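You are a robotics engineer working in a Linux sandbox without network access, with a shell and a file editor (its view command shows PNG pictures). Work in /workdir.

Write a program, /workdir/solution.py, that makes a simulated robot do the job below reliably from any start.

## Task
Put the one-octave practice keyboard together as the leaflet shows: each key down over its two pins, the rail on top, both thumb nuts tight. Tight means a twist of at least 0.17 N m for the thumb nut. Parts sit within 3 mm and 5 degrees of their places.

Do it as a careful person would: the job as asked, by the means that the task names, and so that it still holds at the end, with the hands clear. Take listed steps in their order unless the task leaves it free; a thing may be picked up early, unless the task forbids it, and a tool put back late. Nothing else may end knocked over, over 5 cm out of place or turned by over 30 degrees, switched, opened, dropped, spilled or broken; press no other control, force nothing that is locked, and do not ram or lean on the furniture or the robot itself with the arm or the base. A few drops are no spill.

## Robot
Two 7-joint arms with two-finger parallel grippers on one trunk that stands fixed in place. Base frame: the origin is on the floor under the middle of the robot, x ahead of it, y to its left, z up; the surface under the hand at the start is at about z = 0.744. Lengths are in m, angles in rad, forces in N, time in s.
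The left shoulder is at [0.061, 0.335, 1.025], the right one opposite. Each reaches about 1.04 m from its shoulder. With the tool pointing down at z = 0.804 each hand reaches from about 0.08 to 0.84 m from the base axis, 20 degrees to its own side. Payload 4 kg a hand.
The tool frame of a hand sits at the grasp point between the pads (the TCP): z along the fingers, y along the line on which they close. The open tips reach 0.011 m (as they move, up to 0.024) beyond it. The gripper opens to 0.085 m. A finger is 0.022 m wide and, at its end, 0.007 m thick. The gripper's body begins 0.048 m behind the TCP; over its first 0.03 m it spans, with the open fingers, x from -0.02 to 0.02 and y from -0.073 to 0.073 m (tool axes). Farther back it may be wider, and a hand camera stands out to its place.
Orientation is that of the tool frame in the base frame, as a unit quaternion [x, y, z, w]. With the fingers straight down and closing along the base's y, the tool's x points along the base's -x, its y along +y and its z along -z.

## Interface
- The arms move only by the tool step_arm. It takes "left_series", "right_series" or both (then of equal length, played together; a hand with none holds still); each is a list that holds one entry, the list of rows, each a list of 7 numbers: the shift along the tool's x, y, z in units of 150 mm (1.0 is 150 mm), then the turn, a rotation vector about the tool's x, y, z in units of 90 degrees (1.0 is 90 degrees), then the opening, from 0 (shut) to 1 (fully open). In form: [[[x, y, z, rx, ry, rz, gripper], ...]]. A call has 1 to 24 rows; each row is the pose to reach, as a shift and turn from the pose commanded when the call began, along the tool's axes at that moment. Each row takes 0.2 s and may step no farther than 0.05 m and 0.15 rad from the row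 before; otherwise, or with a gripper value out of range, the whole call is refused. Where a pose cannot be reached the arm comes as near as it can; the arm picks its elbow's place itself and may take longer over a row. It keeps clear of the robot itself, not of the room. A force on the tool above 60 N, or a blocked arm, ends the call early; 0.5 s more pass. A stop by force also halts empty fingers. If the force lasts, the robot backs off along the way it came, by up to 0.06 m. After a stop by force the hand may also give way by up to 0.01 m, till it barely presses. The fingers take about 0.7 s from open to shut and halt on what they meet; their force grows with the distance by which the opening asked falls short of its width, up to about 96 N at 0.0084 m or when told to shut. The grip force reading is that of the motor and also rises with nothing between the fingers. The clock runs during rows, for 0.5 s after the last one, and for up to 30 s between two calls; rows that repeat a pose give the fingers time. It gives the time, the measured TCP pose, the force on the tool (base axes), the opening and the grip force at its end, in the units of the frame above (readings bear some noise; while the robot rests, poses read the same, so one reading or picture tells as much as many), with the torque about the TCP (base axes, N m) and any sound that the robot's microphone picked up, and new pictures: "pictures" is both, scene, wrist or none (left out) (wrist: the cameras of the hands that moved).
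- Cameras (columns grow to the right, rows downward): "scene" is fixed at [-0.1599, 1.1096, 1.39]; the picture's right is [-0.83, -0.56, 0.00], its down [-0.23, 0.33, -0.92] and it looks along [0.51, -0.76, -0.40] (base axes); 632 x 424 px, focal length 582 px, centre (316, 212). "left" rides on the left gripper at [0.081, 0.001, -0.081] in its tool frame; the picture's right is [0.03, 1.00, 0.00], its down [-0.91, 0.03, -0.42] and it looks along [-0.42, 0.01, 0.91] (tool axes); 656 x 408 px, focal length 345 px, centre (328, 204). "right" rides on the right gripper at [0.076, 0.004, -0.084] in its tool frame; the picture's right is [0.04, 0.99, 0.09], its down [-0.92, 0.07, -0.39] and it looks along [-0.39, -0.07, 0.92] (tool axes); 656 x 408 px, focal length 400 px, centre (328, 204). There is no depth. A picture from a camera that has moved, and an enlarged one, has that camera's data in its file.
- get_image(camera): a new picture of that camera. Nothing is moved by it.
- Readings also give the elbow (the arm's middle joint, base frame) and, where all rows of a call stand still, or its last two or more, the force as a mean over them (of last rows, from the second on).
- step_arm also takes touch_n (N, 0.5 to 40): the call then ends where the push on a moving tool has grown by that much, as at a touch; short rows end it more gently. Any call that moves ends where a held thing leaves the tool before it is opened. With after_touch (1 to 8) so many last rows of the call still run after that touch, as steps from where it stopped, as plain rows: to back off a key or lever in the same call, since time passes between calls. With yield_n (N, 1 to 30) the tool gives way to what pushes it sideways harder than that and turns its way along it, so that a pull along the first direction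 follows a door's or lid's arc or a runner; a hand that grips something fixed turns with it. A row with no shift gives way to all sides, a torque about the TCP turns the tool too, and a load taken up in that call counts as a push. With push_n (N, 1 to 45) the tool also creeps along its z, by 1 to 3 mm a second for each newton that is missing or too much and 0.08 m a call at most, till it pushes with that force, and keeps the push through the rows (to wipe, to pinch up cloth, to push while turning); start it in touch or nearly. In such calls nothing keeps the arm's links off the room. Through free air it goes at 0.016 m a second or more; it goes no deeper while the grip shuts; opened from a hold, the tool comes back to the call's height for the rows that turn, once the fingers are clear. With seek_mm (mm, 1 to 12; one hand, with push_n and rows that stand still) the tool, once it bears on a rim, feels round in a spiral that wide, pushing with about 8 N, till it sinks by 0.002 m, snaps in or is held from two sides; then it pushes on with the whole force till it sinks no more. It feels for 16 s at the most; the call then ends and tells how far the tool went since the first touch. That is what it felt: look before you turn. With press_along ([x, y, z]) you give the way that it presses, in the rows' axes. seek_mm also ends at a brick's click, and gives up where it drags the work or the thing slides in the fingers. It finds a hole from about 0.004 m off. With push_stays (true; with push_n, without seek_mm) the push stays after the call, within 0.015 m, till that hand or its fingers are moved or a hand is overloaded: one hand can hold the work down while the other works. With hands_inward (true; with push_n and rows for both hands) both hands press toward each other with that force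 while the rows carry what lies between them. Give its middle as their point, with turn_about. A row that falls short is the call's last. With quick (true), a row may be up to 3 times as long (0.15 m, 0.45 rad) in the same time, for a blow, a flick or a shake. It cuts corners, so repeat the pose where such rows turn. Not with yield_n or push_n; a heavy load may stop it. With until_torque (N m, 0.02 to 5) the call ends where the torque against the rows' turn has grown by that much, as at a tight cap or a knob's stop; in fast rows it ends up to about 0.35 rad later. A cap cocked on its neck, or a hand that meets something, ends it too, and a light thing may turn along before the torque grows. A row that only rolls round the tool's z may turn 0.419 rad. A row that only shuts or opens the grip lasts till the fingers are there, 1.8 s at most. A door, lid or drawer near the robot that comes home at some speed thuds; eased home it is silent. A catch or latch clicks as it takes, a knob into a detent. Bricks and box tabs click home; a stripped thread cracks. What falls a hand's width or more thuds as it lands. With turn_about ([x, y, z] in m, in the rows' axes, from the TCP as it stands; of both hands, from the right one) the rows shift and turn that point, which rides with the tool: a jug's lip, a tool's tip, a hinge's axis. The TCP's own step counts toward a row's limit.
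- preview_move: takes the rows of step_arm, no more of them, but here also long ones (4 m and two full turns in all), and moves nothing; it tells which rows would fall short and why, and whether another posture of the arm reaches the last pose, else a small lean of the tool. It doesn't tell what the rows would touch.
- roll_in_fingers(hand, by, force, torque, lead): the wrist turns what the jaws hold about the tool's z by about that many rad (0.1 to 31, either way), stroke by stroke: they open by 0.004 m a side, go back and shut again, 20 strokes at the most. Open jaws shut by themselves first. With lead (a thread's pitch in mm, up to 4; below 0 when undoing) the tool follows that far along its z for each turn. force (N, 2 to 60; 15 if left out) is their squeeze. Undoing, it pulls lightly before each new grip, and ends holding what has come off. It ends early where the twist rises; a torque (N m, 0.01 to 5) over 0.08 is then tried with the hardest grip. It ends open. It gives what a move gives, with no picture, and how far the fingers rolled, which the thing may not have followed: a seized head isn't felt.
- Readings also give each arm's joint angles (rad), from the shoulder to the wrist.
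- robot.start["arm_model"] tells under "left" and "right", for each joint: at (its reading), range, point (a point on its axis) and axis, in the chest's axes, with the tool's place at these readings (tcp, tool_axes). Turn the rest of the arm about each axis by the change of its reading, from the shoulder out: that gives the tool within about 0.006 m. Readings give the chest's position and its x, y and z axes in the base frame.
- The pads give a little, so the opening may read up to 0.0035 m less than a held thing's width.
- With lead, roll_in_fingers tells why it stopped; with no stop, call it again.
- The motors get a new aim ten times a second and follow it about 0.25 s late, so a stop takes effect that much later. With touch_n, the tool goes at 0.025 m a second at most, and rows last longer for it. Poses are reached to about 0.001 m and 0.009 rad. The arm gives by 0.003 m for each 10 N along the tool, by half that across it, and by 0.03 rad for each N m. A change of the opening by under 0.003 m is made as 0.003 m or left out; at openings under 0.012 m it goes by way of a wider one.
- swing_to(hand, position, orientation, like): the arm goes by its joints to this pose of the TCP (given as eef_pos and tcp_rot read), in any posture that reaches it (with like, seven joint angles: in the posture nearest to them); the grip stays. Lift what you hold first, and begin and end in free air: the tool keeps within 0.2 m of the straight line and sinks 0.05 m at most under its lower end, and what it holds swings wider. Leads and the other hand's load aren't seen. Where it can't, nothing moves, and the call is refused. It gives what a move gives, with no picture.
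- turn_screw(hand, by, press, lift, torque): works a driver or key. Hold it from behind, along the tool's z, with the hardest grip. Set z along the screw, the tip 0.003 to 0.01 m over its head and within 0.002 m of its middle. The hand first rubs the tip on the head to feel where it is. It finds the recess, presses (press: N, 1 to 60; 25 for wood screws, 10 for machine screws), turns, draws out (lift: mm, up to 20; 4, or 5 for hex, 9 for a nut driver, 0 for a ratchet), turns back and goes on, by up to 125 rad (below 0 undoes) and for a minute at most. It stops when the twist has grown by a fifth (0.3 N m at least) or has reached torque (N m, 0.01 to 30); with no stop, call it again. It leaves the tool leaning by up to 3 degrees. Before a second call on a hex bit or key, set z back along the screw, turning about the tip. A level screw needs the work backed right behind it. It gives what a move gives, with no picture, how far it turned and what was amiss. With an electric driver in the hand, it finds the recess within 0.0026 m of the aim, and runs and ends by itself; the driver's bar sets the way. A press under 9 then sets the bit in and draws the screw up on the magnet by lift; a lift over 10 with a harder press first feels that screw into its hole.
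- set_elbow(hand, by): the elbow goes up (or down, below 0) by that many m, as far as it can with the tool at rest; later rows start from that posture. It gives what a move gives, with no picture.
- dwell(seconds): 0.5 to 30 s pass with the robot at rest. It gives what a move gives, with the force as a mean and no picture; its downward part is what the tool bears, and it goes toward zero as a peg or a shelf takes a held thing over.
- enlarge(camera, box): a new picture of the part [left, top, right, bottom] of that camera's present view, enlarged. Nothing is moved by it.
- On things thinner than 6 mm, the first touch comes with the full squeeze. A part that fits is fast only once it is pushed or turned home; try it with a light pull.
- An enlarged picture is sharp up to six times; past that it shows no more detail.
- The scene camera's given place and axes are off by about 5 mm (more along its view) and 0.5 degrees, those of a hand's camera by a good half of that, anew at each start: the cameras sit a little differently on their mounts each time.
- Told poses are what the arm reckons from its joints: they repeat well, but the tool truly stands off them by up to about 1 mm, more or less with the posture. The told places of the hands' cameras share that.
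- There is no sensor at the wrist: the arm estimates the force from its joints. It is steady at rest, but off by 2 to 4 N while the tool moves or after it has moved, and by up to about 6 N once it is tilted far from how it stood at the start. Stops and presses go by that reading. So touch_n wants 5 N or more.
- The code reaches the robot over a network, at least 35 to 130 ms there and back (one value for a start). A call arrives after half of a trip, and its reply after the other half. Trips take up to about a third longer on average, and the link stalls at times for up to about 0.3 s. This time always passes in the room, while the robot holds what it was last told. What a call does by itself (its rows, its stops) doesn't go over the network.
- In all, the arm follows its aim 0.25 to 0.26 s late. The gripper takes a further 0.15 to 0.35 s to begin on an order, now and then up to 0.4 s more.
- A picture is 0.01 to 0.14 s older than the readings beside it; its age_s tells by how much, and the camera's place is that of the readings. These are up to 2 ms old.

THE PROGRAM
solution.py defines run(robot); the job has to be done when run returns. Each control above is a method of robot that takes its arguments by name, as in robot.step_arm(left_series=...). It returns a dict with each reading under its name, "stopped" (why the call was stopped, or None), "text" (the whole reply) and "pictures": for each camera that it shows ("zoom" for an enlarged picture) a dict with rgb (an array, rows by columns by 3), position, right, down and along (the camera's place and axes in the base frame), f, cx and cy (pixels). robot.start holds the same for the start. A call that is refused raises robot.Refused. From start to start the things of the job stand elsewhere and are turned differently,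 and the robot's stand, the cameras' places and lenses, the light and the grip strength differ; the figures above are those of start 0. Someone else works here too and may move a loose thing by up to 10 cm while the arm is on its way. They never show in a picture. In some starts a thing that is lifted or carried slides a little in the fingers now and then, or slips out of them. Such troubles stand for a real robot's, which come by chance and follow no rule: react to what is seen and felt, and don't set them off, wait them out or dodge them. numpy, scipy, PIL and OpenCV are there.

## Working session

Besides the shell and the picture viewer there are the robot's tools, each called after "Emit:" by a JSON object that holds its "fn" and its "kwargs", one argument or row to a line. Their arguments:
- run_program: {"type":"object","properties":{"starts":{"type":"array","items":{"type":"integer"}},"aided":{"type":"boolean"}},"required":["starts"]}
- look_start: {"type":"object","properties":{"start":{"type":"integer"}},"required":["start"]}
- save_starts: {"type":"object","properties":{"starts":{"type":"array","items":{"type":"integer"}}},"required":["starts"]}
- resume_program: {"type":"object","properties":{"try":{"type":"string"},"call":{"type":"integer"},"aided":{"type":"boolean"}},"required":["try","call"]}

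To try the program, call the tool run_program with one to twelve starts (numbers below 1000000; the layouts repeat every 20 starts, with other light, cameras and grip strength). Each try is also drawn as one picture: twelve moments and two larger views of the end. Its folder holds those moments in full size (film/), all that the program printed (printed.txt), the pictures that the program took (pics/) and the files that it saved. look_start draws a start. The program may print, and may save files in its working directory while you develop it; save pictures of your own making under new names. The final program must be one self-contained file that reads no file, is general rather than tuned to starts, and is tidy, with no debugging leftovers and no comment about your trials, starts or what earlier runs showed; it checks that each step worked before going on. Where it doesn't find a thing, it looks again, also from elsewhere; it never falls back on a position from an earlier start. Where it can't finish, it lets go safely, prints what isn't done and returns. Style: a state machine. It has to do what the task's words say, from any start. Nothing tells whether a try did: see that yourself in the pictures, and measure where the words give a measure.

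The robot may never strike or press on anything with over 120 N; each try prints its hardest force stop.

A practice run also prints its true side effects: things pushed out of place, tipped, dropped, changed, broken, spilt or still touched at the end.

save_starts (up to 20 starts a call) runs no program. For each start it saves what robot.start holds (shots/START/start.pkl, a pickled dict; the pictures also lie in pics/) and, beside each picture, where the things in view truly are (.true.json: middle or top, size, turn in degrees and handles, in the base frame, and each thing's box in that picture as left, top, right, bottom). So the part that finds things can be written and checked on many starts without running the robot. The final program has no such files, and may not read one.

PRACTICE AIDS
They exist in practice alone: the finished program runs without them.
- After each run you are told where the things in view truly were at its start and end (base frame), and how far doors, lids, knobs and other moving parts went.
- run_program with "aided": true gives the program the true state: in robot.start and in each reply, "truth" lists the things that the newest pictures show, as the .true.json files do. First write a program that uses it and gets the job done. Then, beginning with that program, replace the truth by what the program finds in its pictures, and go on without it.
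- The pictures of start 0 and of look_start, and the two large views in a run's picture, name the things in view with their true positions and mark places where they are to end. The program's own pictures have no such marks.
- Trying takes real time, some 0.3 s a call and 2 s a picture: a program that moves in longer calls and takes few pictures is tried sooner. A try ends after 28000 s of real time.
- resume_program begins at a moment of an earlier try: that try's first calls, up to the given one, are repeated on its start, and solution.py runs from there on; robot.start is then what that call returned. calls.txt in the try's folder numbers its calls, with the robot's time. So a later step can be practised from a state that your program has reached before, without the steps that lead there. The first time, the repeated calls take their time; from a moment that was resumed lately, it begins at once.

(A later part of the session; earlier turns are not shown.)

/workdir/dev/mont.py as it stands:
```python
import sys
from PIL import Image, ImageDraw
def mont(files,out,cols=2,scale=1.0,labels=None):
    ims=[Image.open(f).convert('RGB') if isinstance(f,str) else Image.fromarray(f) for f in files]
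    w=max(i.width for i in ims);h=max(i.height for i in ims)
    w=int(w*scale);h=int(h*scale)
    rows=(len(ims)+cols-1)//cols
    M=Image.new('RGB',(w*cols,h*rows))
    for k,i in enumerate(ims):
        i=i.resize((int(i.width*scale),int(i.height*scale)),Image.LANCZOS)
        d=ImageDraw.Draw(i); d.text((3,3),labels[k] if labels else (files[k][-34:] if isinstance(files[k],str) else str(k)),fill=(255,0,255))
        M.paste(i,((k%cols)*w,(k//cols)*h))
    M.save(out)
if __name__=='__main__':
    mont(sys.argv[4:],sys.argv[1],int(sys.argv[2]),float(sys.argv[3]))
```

View /workdir/pics/m0.png

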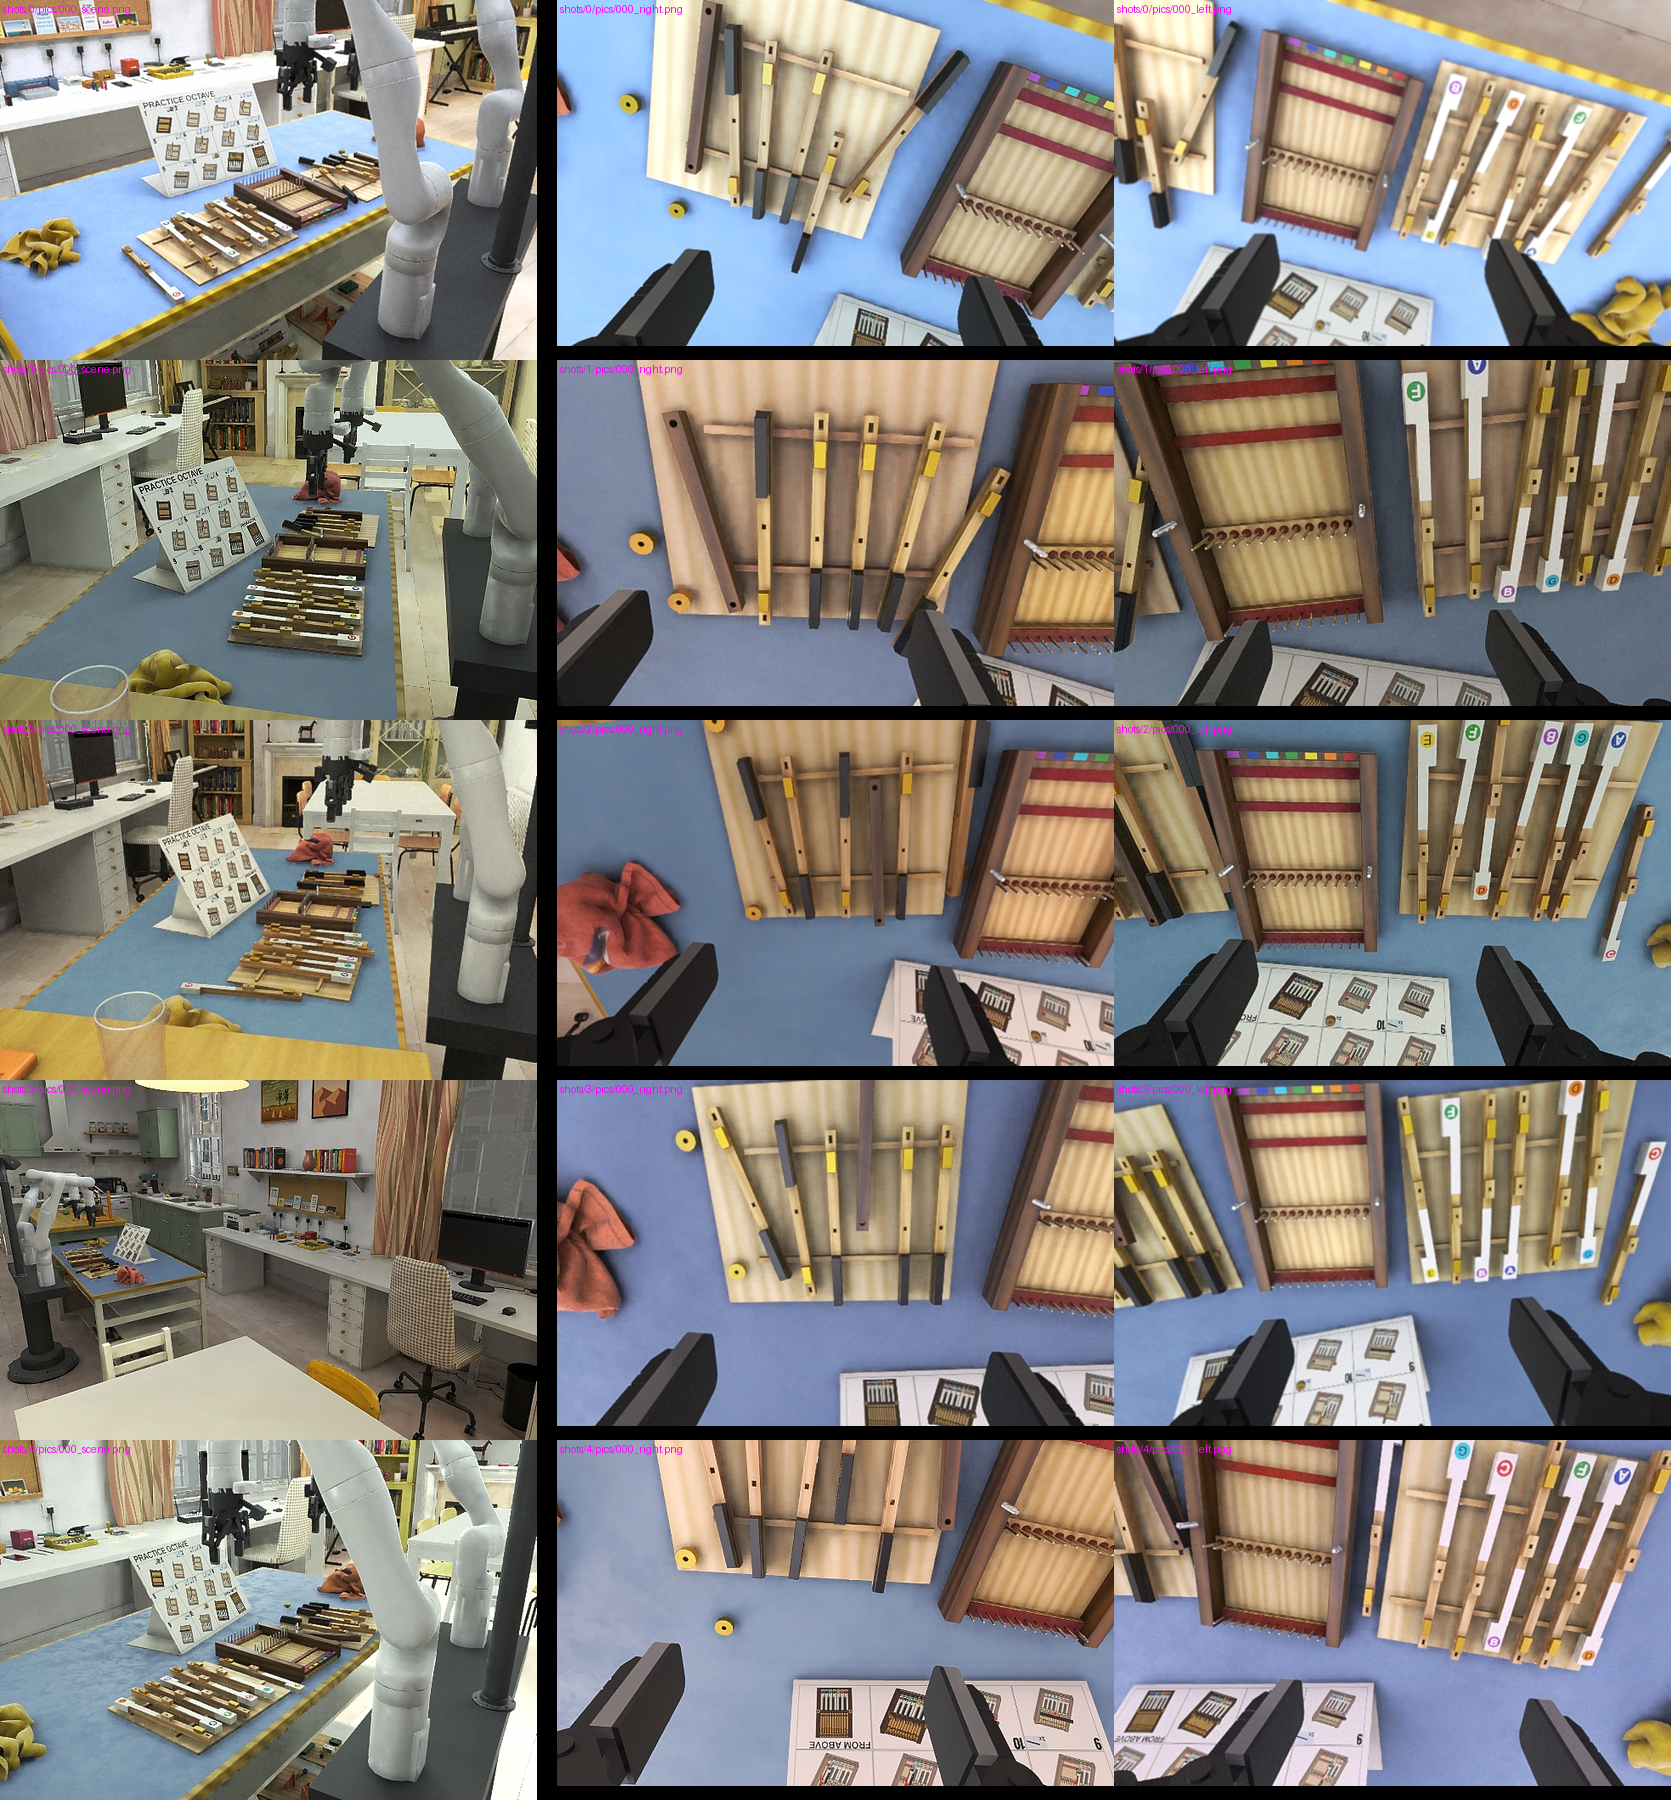

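View /workdir/pics/m1.png

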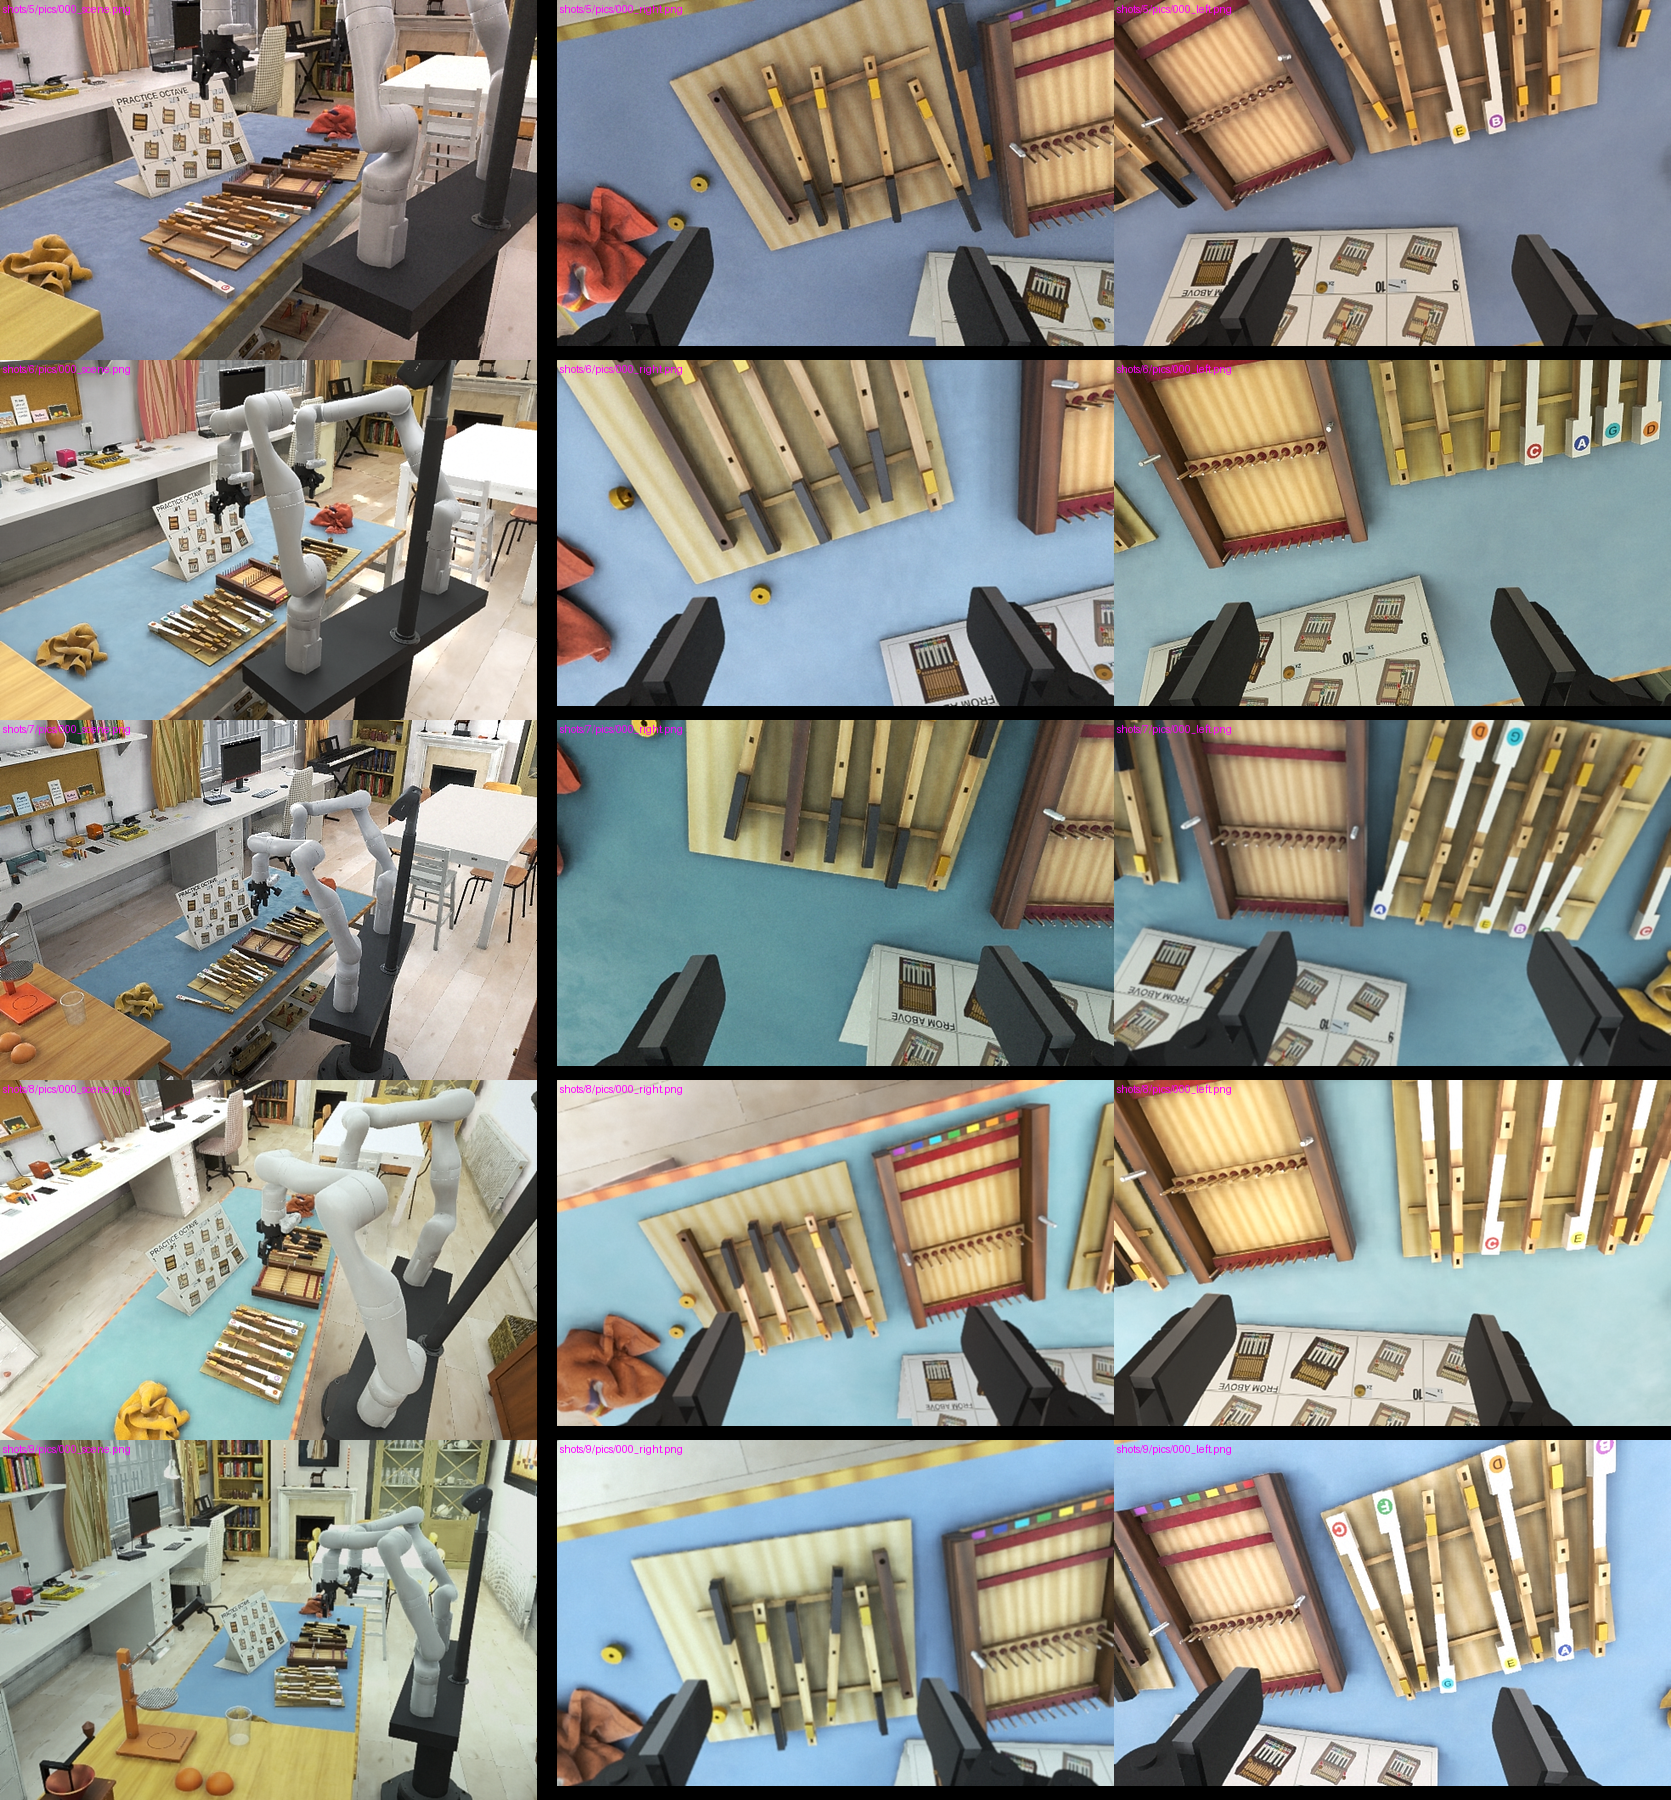

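View /workdir/pics/m2.png

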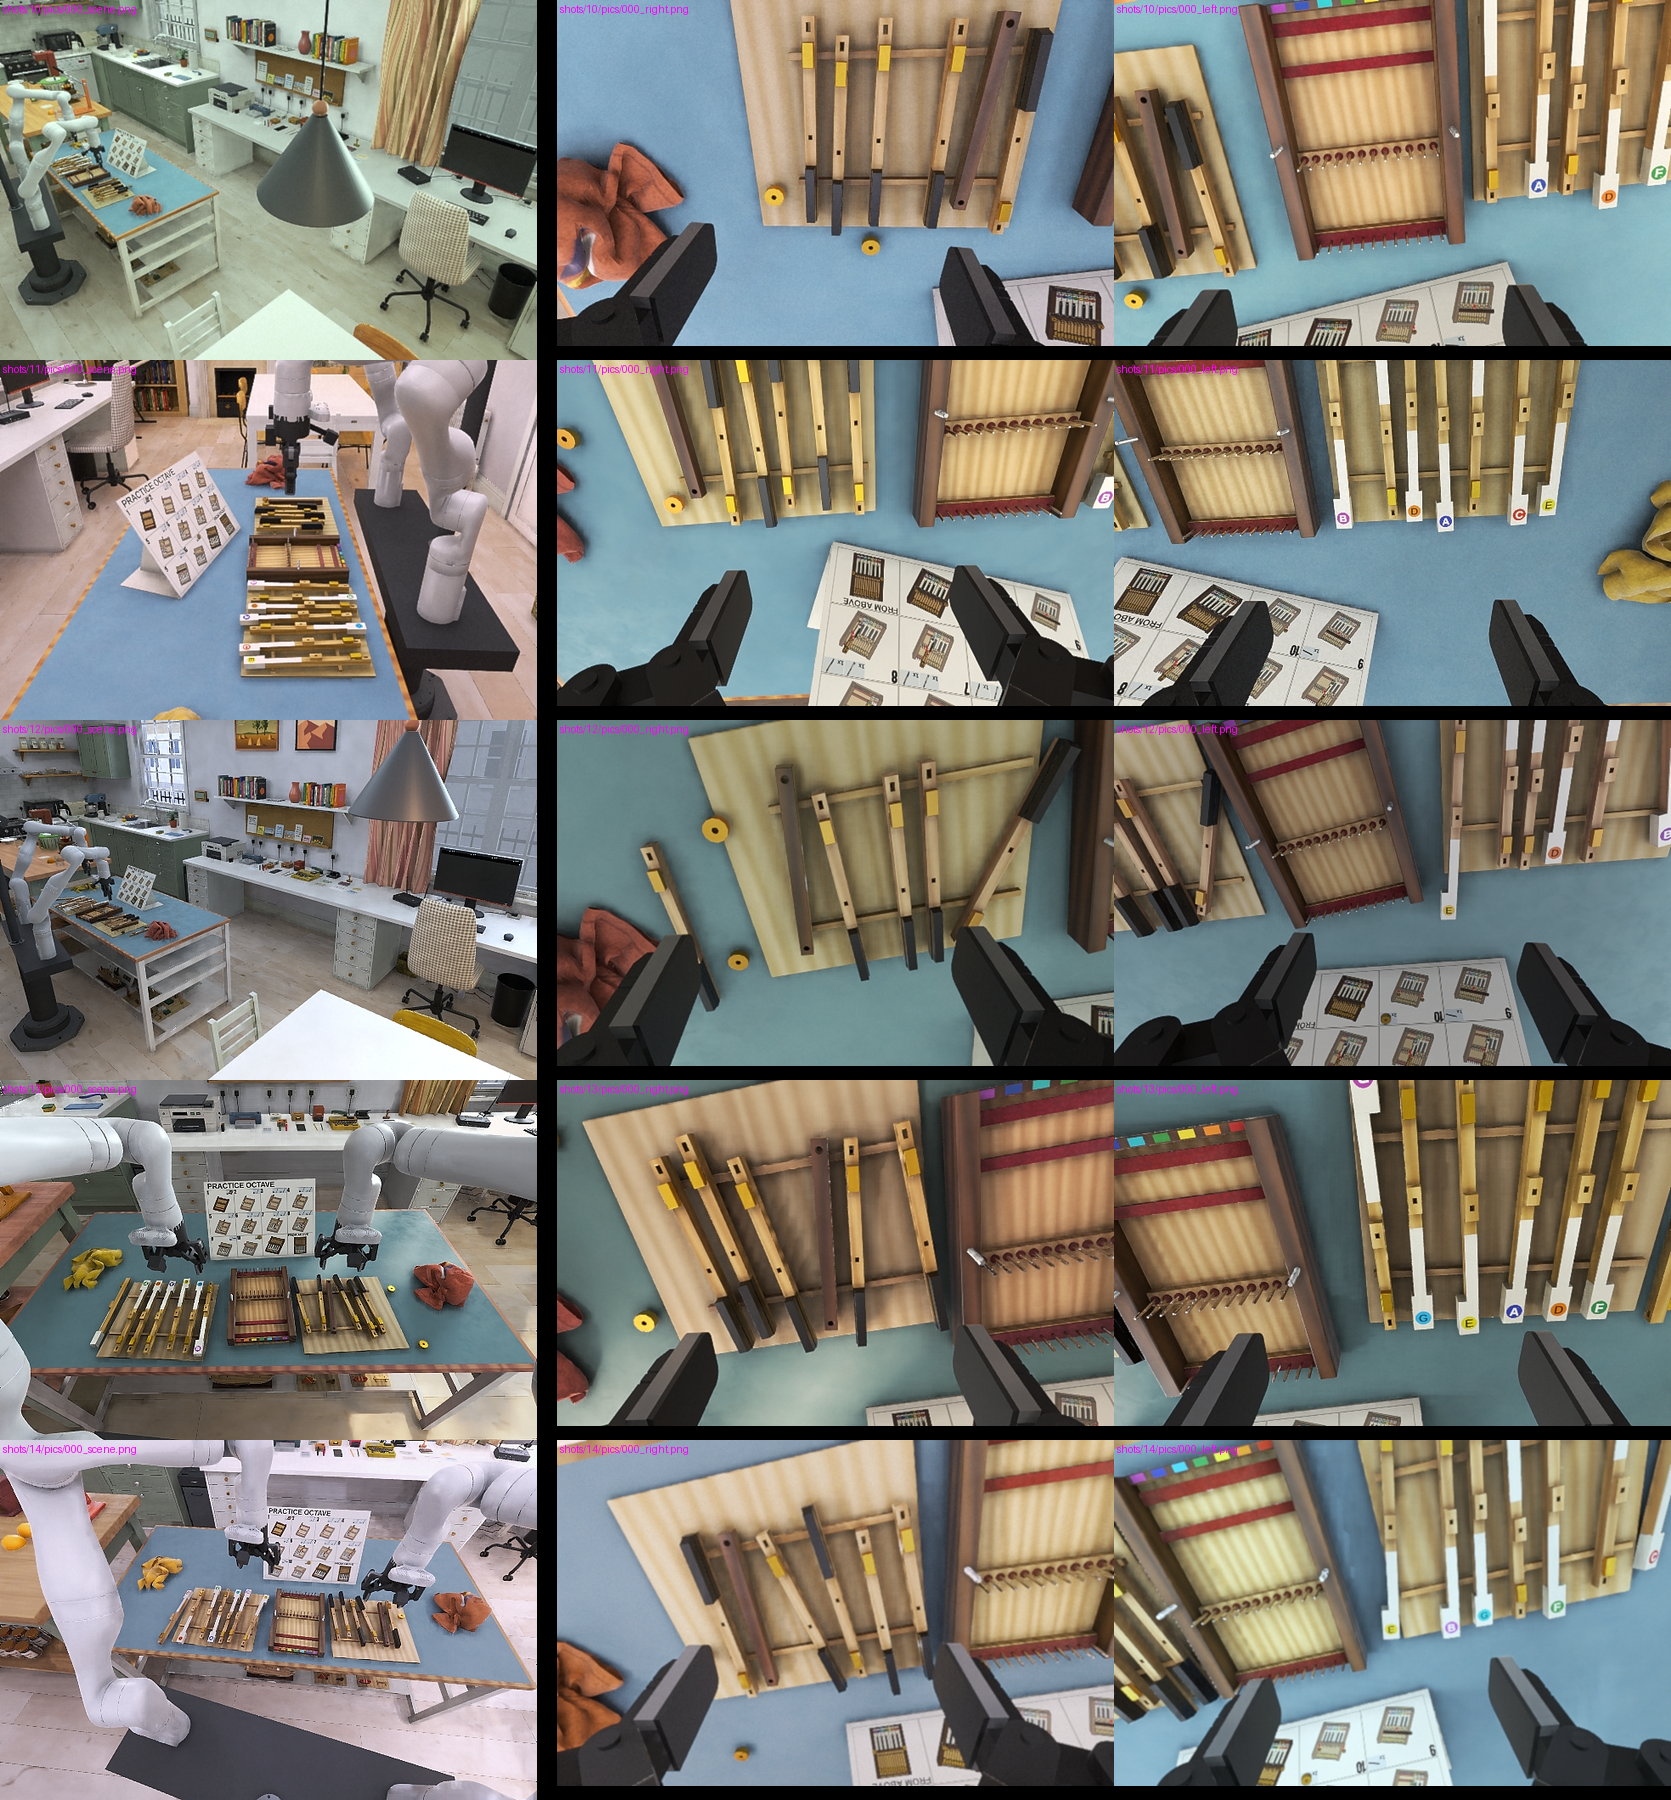

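View /workdir/pics/m3.png

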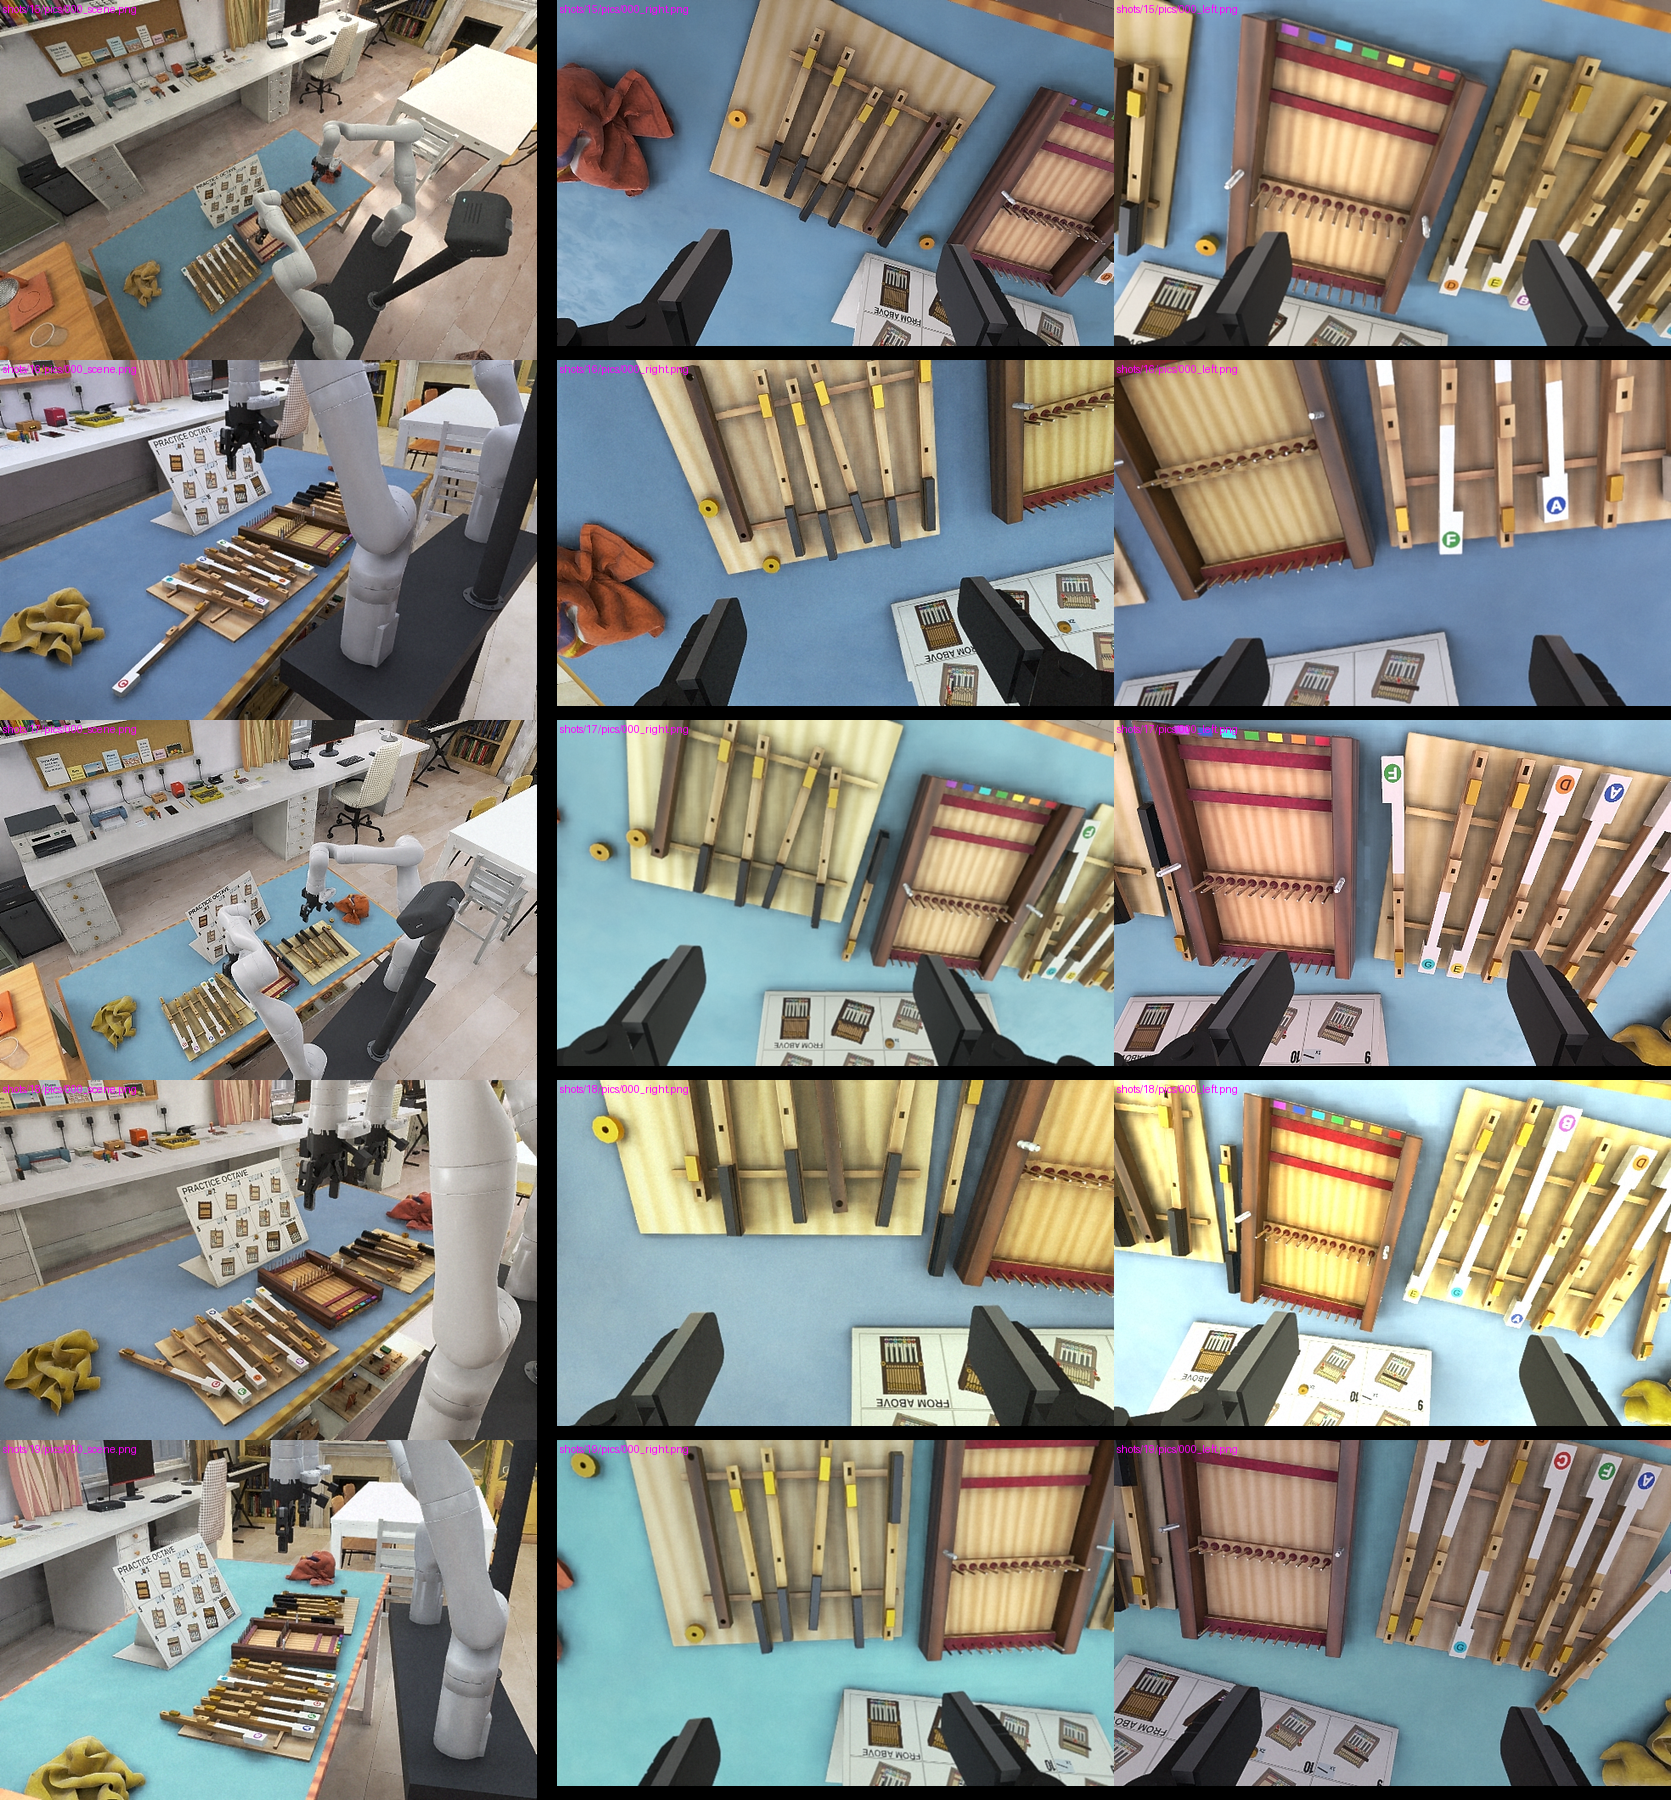

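```bash
cd /workdir; cat > dev/base0.py <<'E'
import numpy as np, pickle
from scipy.spatial.transform import Rotation as Rot

def down(yaw=0.0, pitch=0.0):
    """fingers down; yaw about base z; pitch>0 tips the fingers forward (away from camera side)."""
    R0=np.diag([-1.,1.,-1.])
    return Rot.from_euler('z',yaw).as_matrix()@Rot.from_euler('y',-pitch).as_matrix()@R0

class Arm:
    def __init__(s,robot,name):
        s.r=robot;s.n=name;s.last=robot.start
        s.p=np.array(robot.start[name+'_eef_pos']);s.R=Rot.from_quat(robot.start[name+'_tcp_rot']).as_matrix()
        s.g=min(1,robot.start[name+'_finger_gap']/0.085)
    def meas(s):
        return np.array(s.last[s.n+'_eef_pos']),Rot.from_quat(s.last[s.n+'_tcp_rot']).as_matrix()
    def move(s,p=None,R=None,g=None,step=0.04,astep=0.13,hold=0,**kw):
        p=s.p if p is None else np.array(p,float);R=s.R if R is None else R
        if g is not None: s.g=g/0.085
        while True:
            d=s.R.T@(p-s.p);w=Rot.from_matrix(s.R.T@R).as_rotvec()
            n=max(1,int(np.ceil(max(np.linalg.norm(d)/step,np.linalg.norm(w)/astep))))
            m=min(n,24-hold)
            rows=[[*(d*k/n/0.15),*(w*k/n/(np.pi/2)),s.g] for k in range(1,m+1)]
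            rows+= [rows[-1]]*hold
            rows=[[float(x) for x in r] for r in rows]
            s.last=s.r.step_arm(**{s.n+'_series':[rows]},**kw)
            s.p=s.p+s.R@d*m/n;s.R=s.R@Rot.from_rotvec(w*m/n).as_matrix()
            if s.last['stopped']:
                print('STOP',s.last['stopped']);s.p,s.R=s.meas();break
            if m==n:break
        mp,mR=s.meas()
        print(s.n,'err',np.round((mp-s.p)*1000,2),np.round(Rot.from_matrix(mR@s.R.T).as_rotvec(),4),'F',s.last[s.n+'_contact_force'],'gap',s.last[s.n+'_finger_gap'],'q',s.last[s.n+'_joint angles'])
        return s.last
E
cat dev/base0.py > solution.py; cat >> solution.py <<'E'
def run(robot):
    L=Arm(robot,'left');Rr=Arm(robot,'right')
    out={}
    print(robot.start['truth'])
    def shot(a,tag,boxes=()):
        r=robot.get_image(camera=a.n);out[tag]=r
        for i,b in enumerate(boxes):
            r=robot.enlarge(camera=a.n,box=b);out[f'{tag}_{i}']=r
            print(tag,i,{k:(v.shape if k=='rgb' else v) for k,v in r['pictures']['zoom'].items()})
        return r
    Rr.move([0.45,-0.3,1.0],down(0,-0.4))
    r=shot(Rr,'black',[[0,0,656,408],[164,0,492,204]])
    print(r['text']);print(r.keys())
    L.move([0.58,0.05,1.05],down(0,0.7))
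    shot(L,'leaf',[[164,50,492,300],[200,80,328,180],[328,80,456,180]])
    L.move([0.55,0.02,1.0],down(0,-0.4))
    shot(L,'frame',[[164,50,492,300]])
    L.move([0.55,0.3,1.0],down(0,-0.4))
    shot(L,'white',[[164,50,492,300]])
    pickle.dump(out,open('out.pkl','wb'))
E
```

```text
(no output)
```

Emit:
{"fn": "run_program", "kwargs": {
  "starts": [0],
  "aided": true
}}

```text
start 0: the program ran to its end; ended at 8 s after 15 calls; force stops 0; side effects: none; picture: runs/003_start0/film.png
truly, at the start (base frame, m): keyboard frame middle [0.524, 0.017, 0.779], turned -106.0 degrees; white key middle [0.582, 0.502, 0.756], turned -106.0 degrees; white key middle [0.555, 0.238, 0.771], turned -106.0 degrees; white key middle [0.543, 0.204, 0.771], turned 77.0 degrees; white key middle [0.573, 0.336, 0.771], turned -103.0 degrees; white key middle [0.574, 0.297, 0.771], turned 83.0 degrees; white key middle [0.576, 0.387, 0.771], turned 71.0 degrees; white key middle [0.538, 0.166, 0.771], turned -103.0 degrees; black key middle [0.45, -0.141, 0.766], turned -123.0 degrees; black key middle [0.556, -0.238, 0.769], turned 76.0 degrees; black key middle [0.468, -0.252, 0.772], turned 77.0 degrees; black key middle [0.463, -0.299, 0.772], turned 84.0 degrees; black key middle [0.449, -0.334, 0.772], turned -93.0 degrees; key rail middle [0.417, -0.372, 0.768], turned -13.0 degrees; thumb nut middle [0.582, -0.433, 0.751], turned 125.0 degrees; thumb nut middle [0.436, -0.473, 0.751], turned 134.0 degrees
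truly, at the end (base frame, m): keyboard frame middle [0.524, 0.017, 0.779], turned -106.0 degrees; white key middle [0.582, 0.502, 0.756], turned -106.0 degrees; white key middle [0.555, 0.238, 0.771], turned -106.0 degrees; white key middle [0.543, 0.204, 0.771], turned 77.0 degrees; white key middle [0.573, 0.336, 0.771], turned -103.0 degrees; white key middle [0.574, 0.297, 0.771], turned 83.0 degrees; white key middle [0.576, 0.387, 0.771], turned 71.0 degrees; white key middle [0.538, 0.166, 0.771], turned -103.0 degrees; black key middle [0.45, -0.141, 0.766], turned -123.0 degrees; black key middle [0.556, -0.238, 0.769], turned 76.0 degrees; black key middle [0.468, -0.252, 0.772], turned 77.0 degrees; black key middle [0.463, -0.299, 0.772], turned 84.0 degrees; black key middle [0.449, -0.334, 0.772], turned -93.0 degrees; key rail middle [0.417, -0.372, 0.768], turned -13.0 degrees; thumb nut middle [0.582, -0.433, 0.751], turned 125.0 degrees; thumb nut middle [0.436, -0.473, 0.751], turned 134.0 degrees
  0.2] [ 0.0039  0.0007 -0.0008] F [-0.8, 0.4, 0.8] gap 0.0851 q [-0.408, 0.681, -0.855, 1.347, 0.333, 1.698, 2.7]
black 0 {'position': array([ 0.4119, -0.2982,  1.1065]), 'right': array([-0.0741,  0.995 , -0.0664]), 'down': array([0.9972, 0.0743, 0.0016]), 'along': array([ 0.0065, -0.0661, -0.9978]), 'f': 400.0, 'cx': 328.0, 'cy': 204.0, 'age_s': 0.028, 'rgb': (408, 656, 3)}
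black 1 {'position': array([ 0.4118, -0.298 ,  1.1066]), 'right': array([-0.0743,  0.995 , -0.067 ]), 'down': array([0.9972, 0.0746, 0.0023]), 'along': array([ 0.0073, -0.0667, -0.9978]), 'f': 799.9, 'cx': 328.0, 'cy': 408.0, 'age_s': 0.041, 'rgb': (408, 656, 3)}
2.00 times; it has an f, cx and cy of its own
dict_keys(['stopped', 'text', '2.00 times; it has an f, cx and cy of its own', 'truth', 'pictures'])
left err [0.  0.1 0. ] [ 0.0026 -0.0023 -0.0012] F [0.8, 0.9, -1.1] gap 0.0851 q [0.511, 0.361, -0.283, 1.663, 0.864, 0.766, 1.861]
leaf 0 {'position': array([0.4669, 0.0518, 1.0596]), 'right': array([-0.0213,  0.9996, -0.0184]), 'down': array([0.4176, 0.0256, 0.9083]), 'along': array([ 0.9084,  0.0117, -0.4181]), 'f': 562.6, 'cx': 328.0, 'cy': 251.3, 'age_s': 0.022, 'rgb': (408, 656, 3)}
leaf 1 {'position': array([0.4669, 0.0518, 1.0595]), 'right': array([-0.0216,  0.9996, -0.0186]), 'down': array([0.4174, 0.0259, 0.9084]), 'along': array([ 0.9085,  0.0118, -0.4178]), 'f': 1406.6, 'cx': 589.1, 'cy': 505.9, 'age_s': 0.035, 'rgb': (408, 656, 3)}
leaf 2 {'position': array([0.4668, 0.0517, 1.0595]), 'right': array([-0.0215,  0.9996, -0.0187]), 'down': array([0.4173, 0.0259, 0.9084]), 'along': array([ 0.9085,  0.0117, -0.4177]), 'f': 1406.6, 'cx': 66.9, 'cy': 505.9, 'age_s': 0.016, 'rgb': (408, 656, 3)}
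left err [-2.1  1.9  0.7] [-0.0164 -0.026   0.0095] F [2.2, 0.4, -1.6] gap 0.0851 q [0.386, 1.073, -0.525, 0.356, 0.225, 2.054, 2.492]
frame 0 {'position': array([0.5027, 0.0249, 1.1047]), 'right': array([-0.0364,  0.9993, -0.0068]), 'down': array([0.9974, 0.0367, 0.0623]), 'along': array([ 0.0625, -0.0044, -0.9981]), 'f': 562.6, 'cx': 328.0, 'cy': 251.3, 'age_s': 0.03, 'rgb': (408, 656, 3)}
left err [  -1.9 -278.1    0.5] [-0.0145 -0.026   0.0091] F [2.0, 0.4, -1.7] gap 0.0851 q [0.386, 1.073, -0.525, 0.356, 0.225, 2.053, 2.492]
white 0 {'position': array([0.5027, 0.0248, 1.1046]), 'right': array([-0.0366,  0.9993, -0.0059]), 'down': array([0.9974, 0.0369, 0.0629]), 'along': array([ 0.0631, -0.0036, -0.998 ]), 'f': 562.6, 'cx': 328.0, 'cy': 251.3, 'age_s': 0.043, 'rgb': (408, 656, 3)}
```

```bash
cd /workdir; ls runs/003_start0 runs/003_start0/pics; cat runs/003_start0/calls.txt | cut -c1-400; cut -c1-500 runs/003_start0/printed.txt | head -4
```

```text
runs/003_start0:
calls.txt
film
film.png
out.pkl
pics
printed.txt
solution.py

runs/003_start0/pics:
000_left.json
000_left.png
000_right.json
000_right.png
000_scene.json
000_scene.png
002_right.json
002_right.png
003_zoom.json
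003_zoom.png
004_zoom.json
004_zoom.png
006_left.json
006_left.png
007_zoom.json
007_zoom.png
008_zoom.json
008_zoom.png
009_zoom.json
009_zoom.png
012_left.json
012_left.png
013_zoom.json
013_zoom.png
015_left.json
015_left.png
016_zoom.json
016_zoom.png
1 1.4 s step_arm
2 1.4 s get_image
3 1.5 s enlarge
4 1.6 s enlarge
5 3.6 s step_arm
6 3.7 s get_image
7 3.8 s enlarge
8 3.9 s enlarge
9 3.9 s enlarge
10 6.9 s step_arm
11 7.0 s get_image
12 7.1 s enlarge
13 7.9 s step_arm
14 8.0 s get_image
15 8.1 s enlarge
[{'name': 'keyboard frame', 'centre': [0.524, 0.017, 0.779], 'size': [0.201, 0.28, 0.071], 'yaw': -106.0, 'tilt': 0, 'foot_top_z': [0.744, 0.815]}, {'name': 'white key', 'centre': [0.582, 0.502, 0.756], 'size': [0.021, 0.264, 0.025], 'yaw': -106.0, 'tilt': 0, 'foot_top_z': [0.744, 0.769]}, {'name': 'white key', 'centre': [0.555, 0.238, 0.771], 'size': [0.021, 0.264, 0.025], 'yaw': -106.0, 'tilt': 0, 'foot_top_z': [0.759, 0.784]}, {'name': 'white key', 'centre': [0.543, 0.204, 0.771], 'size': [0.
right err [-0.3 -0.4  0.2] [ 0.0039  0.0007 -0.0008] F [-0.8, 0.4, 0.8] gap 0.0851 q [-0.408, 0.681, -0.855, 1.347, 0.333, 1.698, 2.7]
black 0 {'position': array([ 0.4119, -0.2982,  1.1065]), 'right': array([-0.0741,  0.995 , -0.0664]), 'down': array([0.9972, 0.0743, 0.0016]), 'along': array([ 0.0065, -0.0661, -0.9978]), 'f': 400.0, 'cx': 328.0, 'cy': 204.0, 'age_s': 0.028, 'rgb': (408, 656, 3)}
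black 1 {'position': array([ 0.4118, -0.298 ,  1.1066]), 'right': array([-0.0743,  0.995 , -0.067 ]), 'down': array([0.9972, 0.0746, 0.0023]), 'along': array([ 0.0073, -0.0667, -0.9978]), 'f': 799.9, 'cx': 328.0, 'cy': 408.0, 'age_s': 0.041, 'rgb': (408, 656, 3)}
```

```bash
cd /workdir; P=runs/003_start0/pics; python3 dev/mont.py pics/a.png 2 1 $P/002_right.png $P/004_zoom.png $P/006_left.png $P/007_zoom.png $P/012_left.png $P/013_zoom.png
```

```text
(no output)
```

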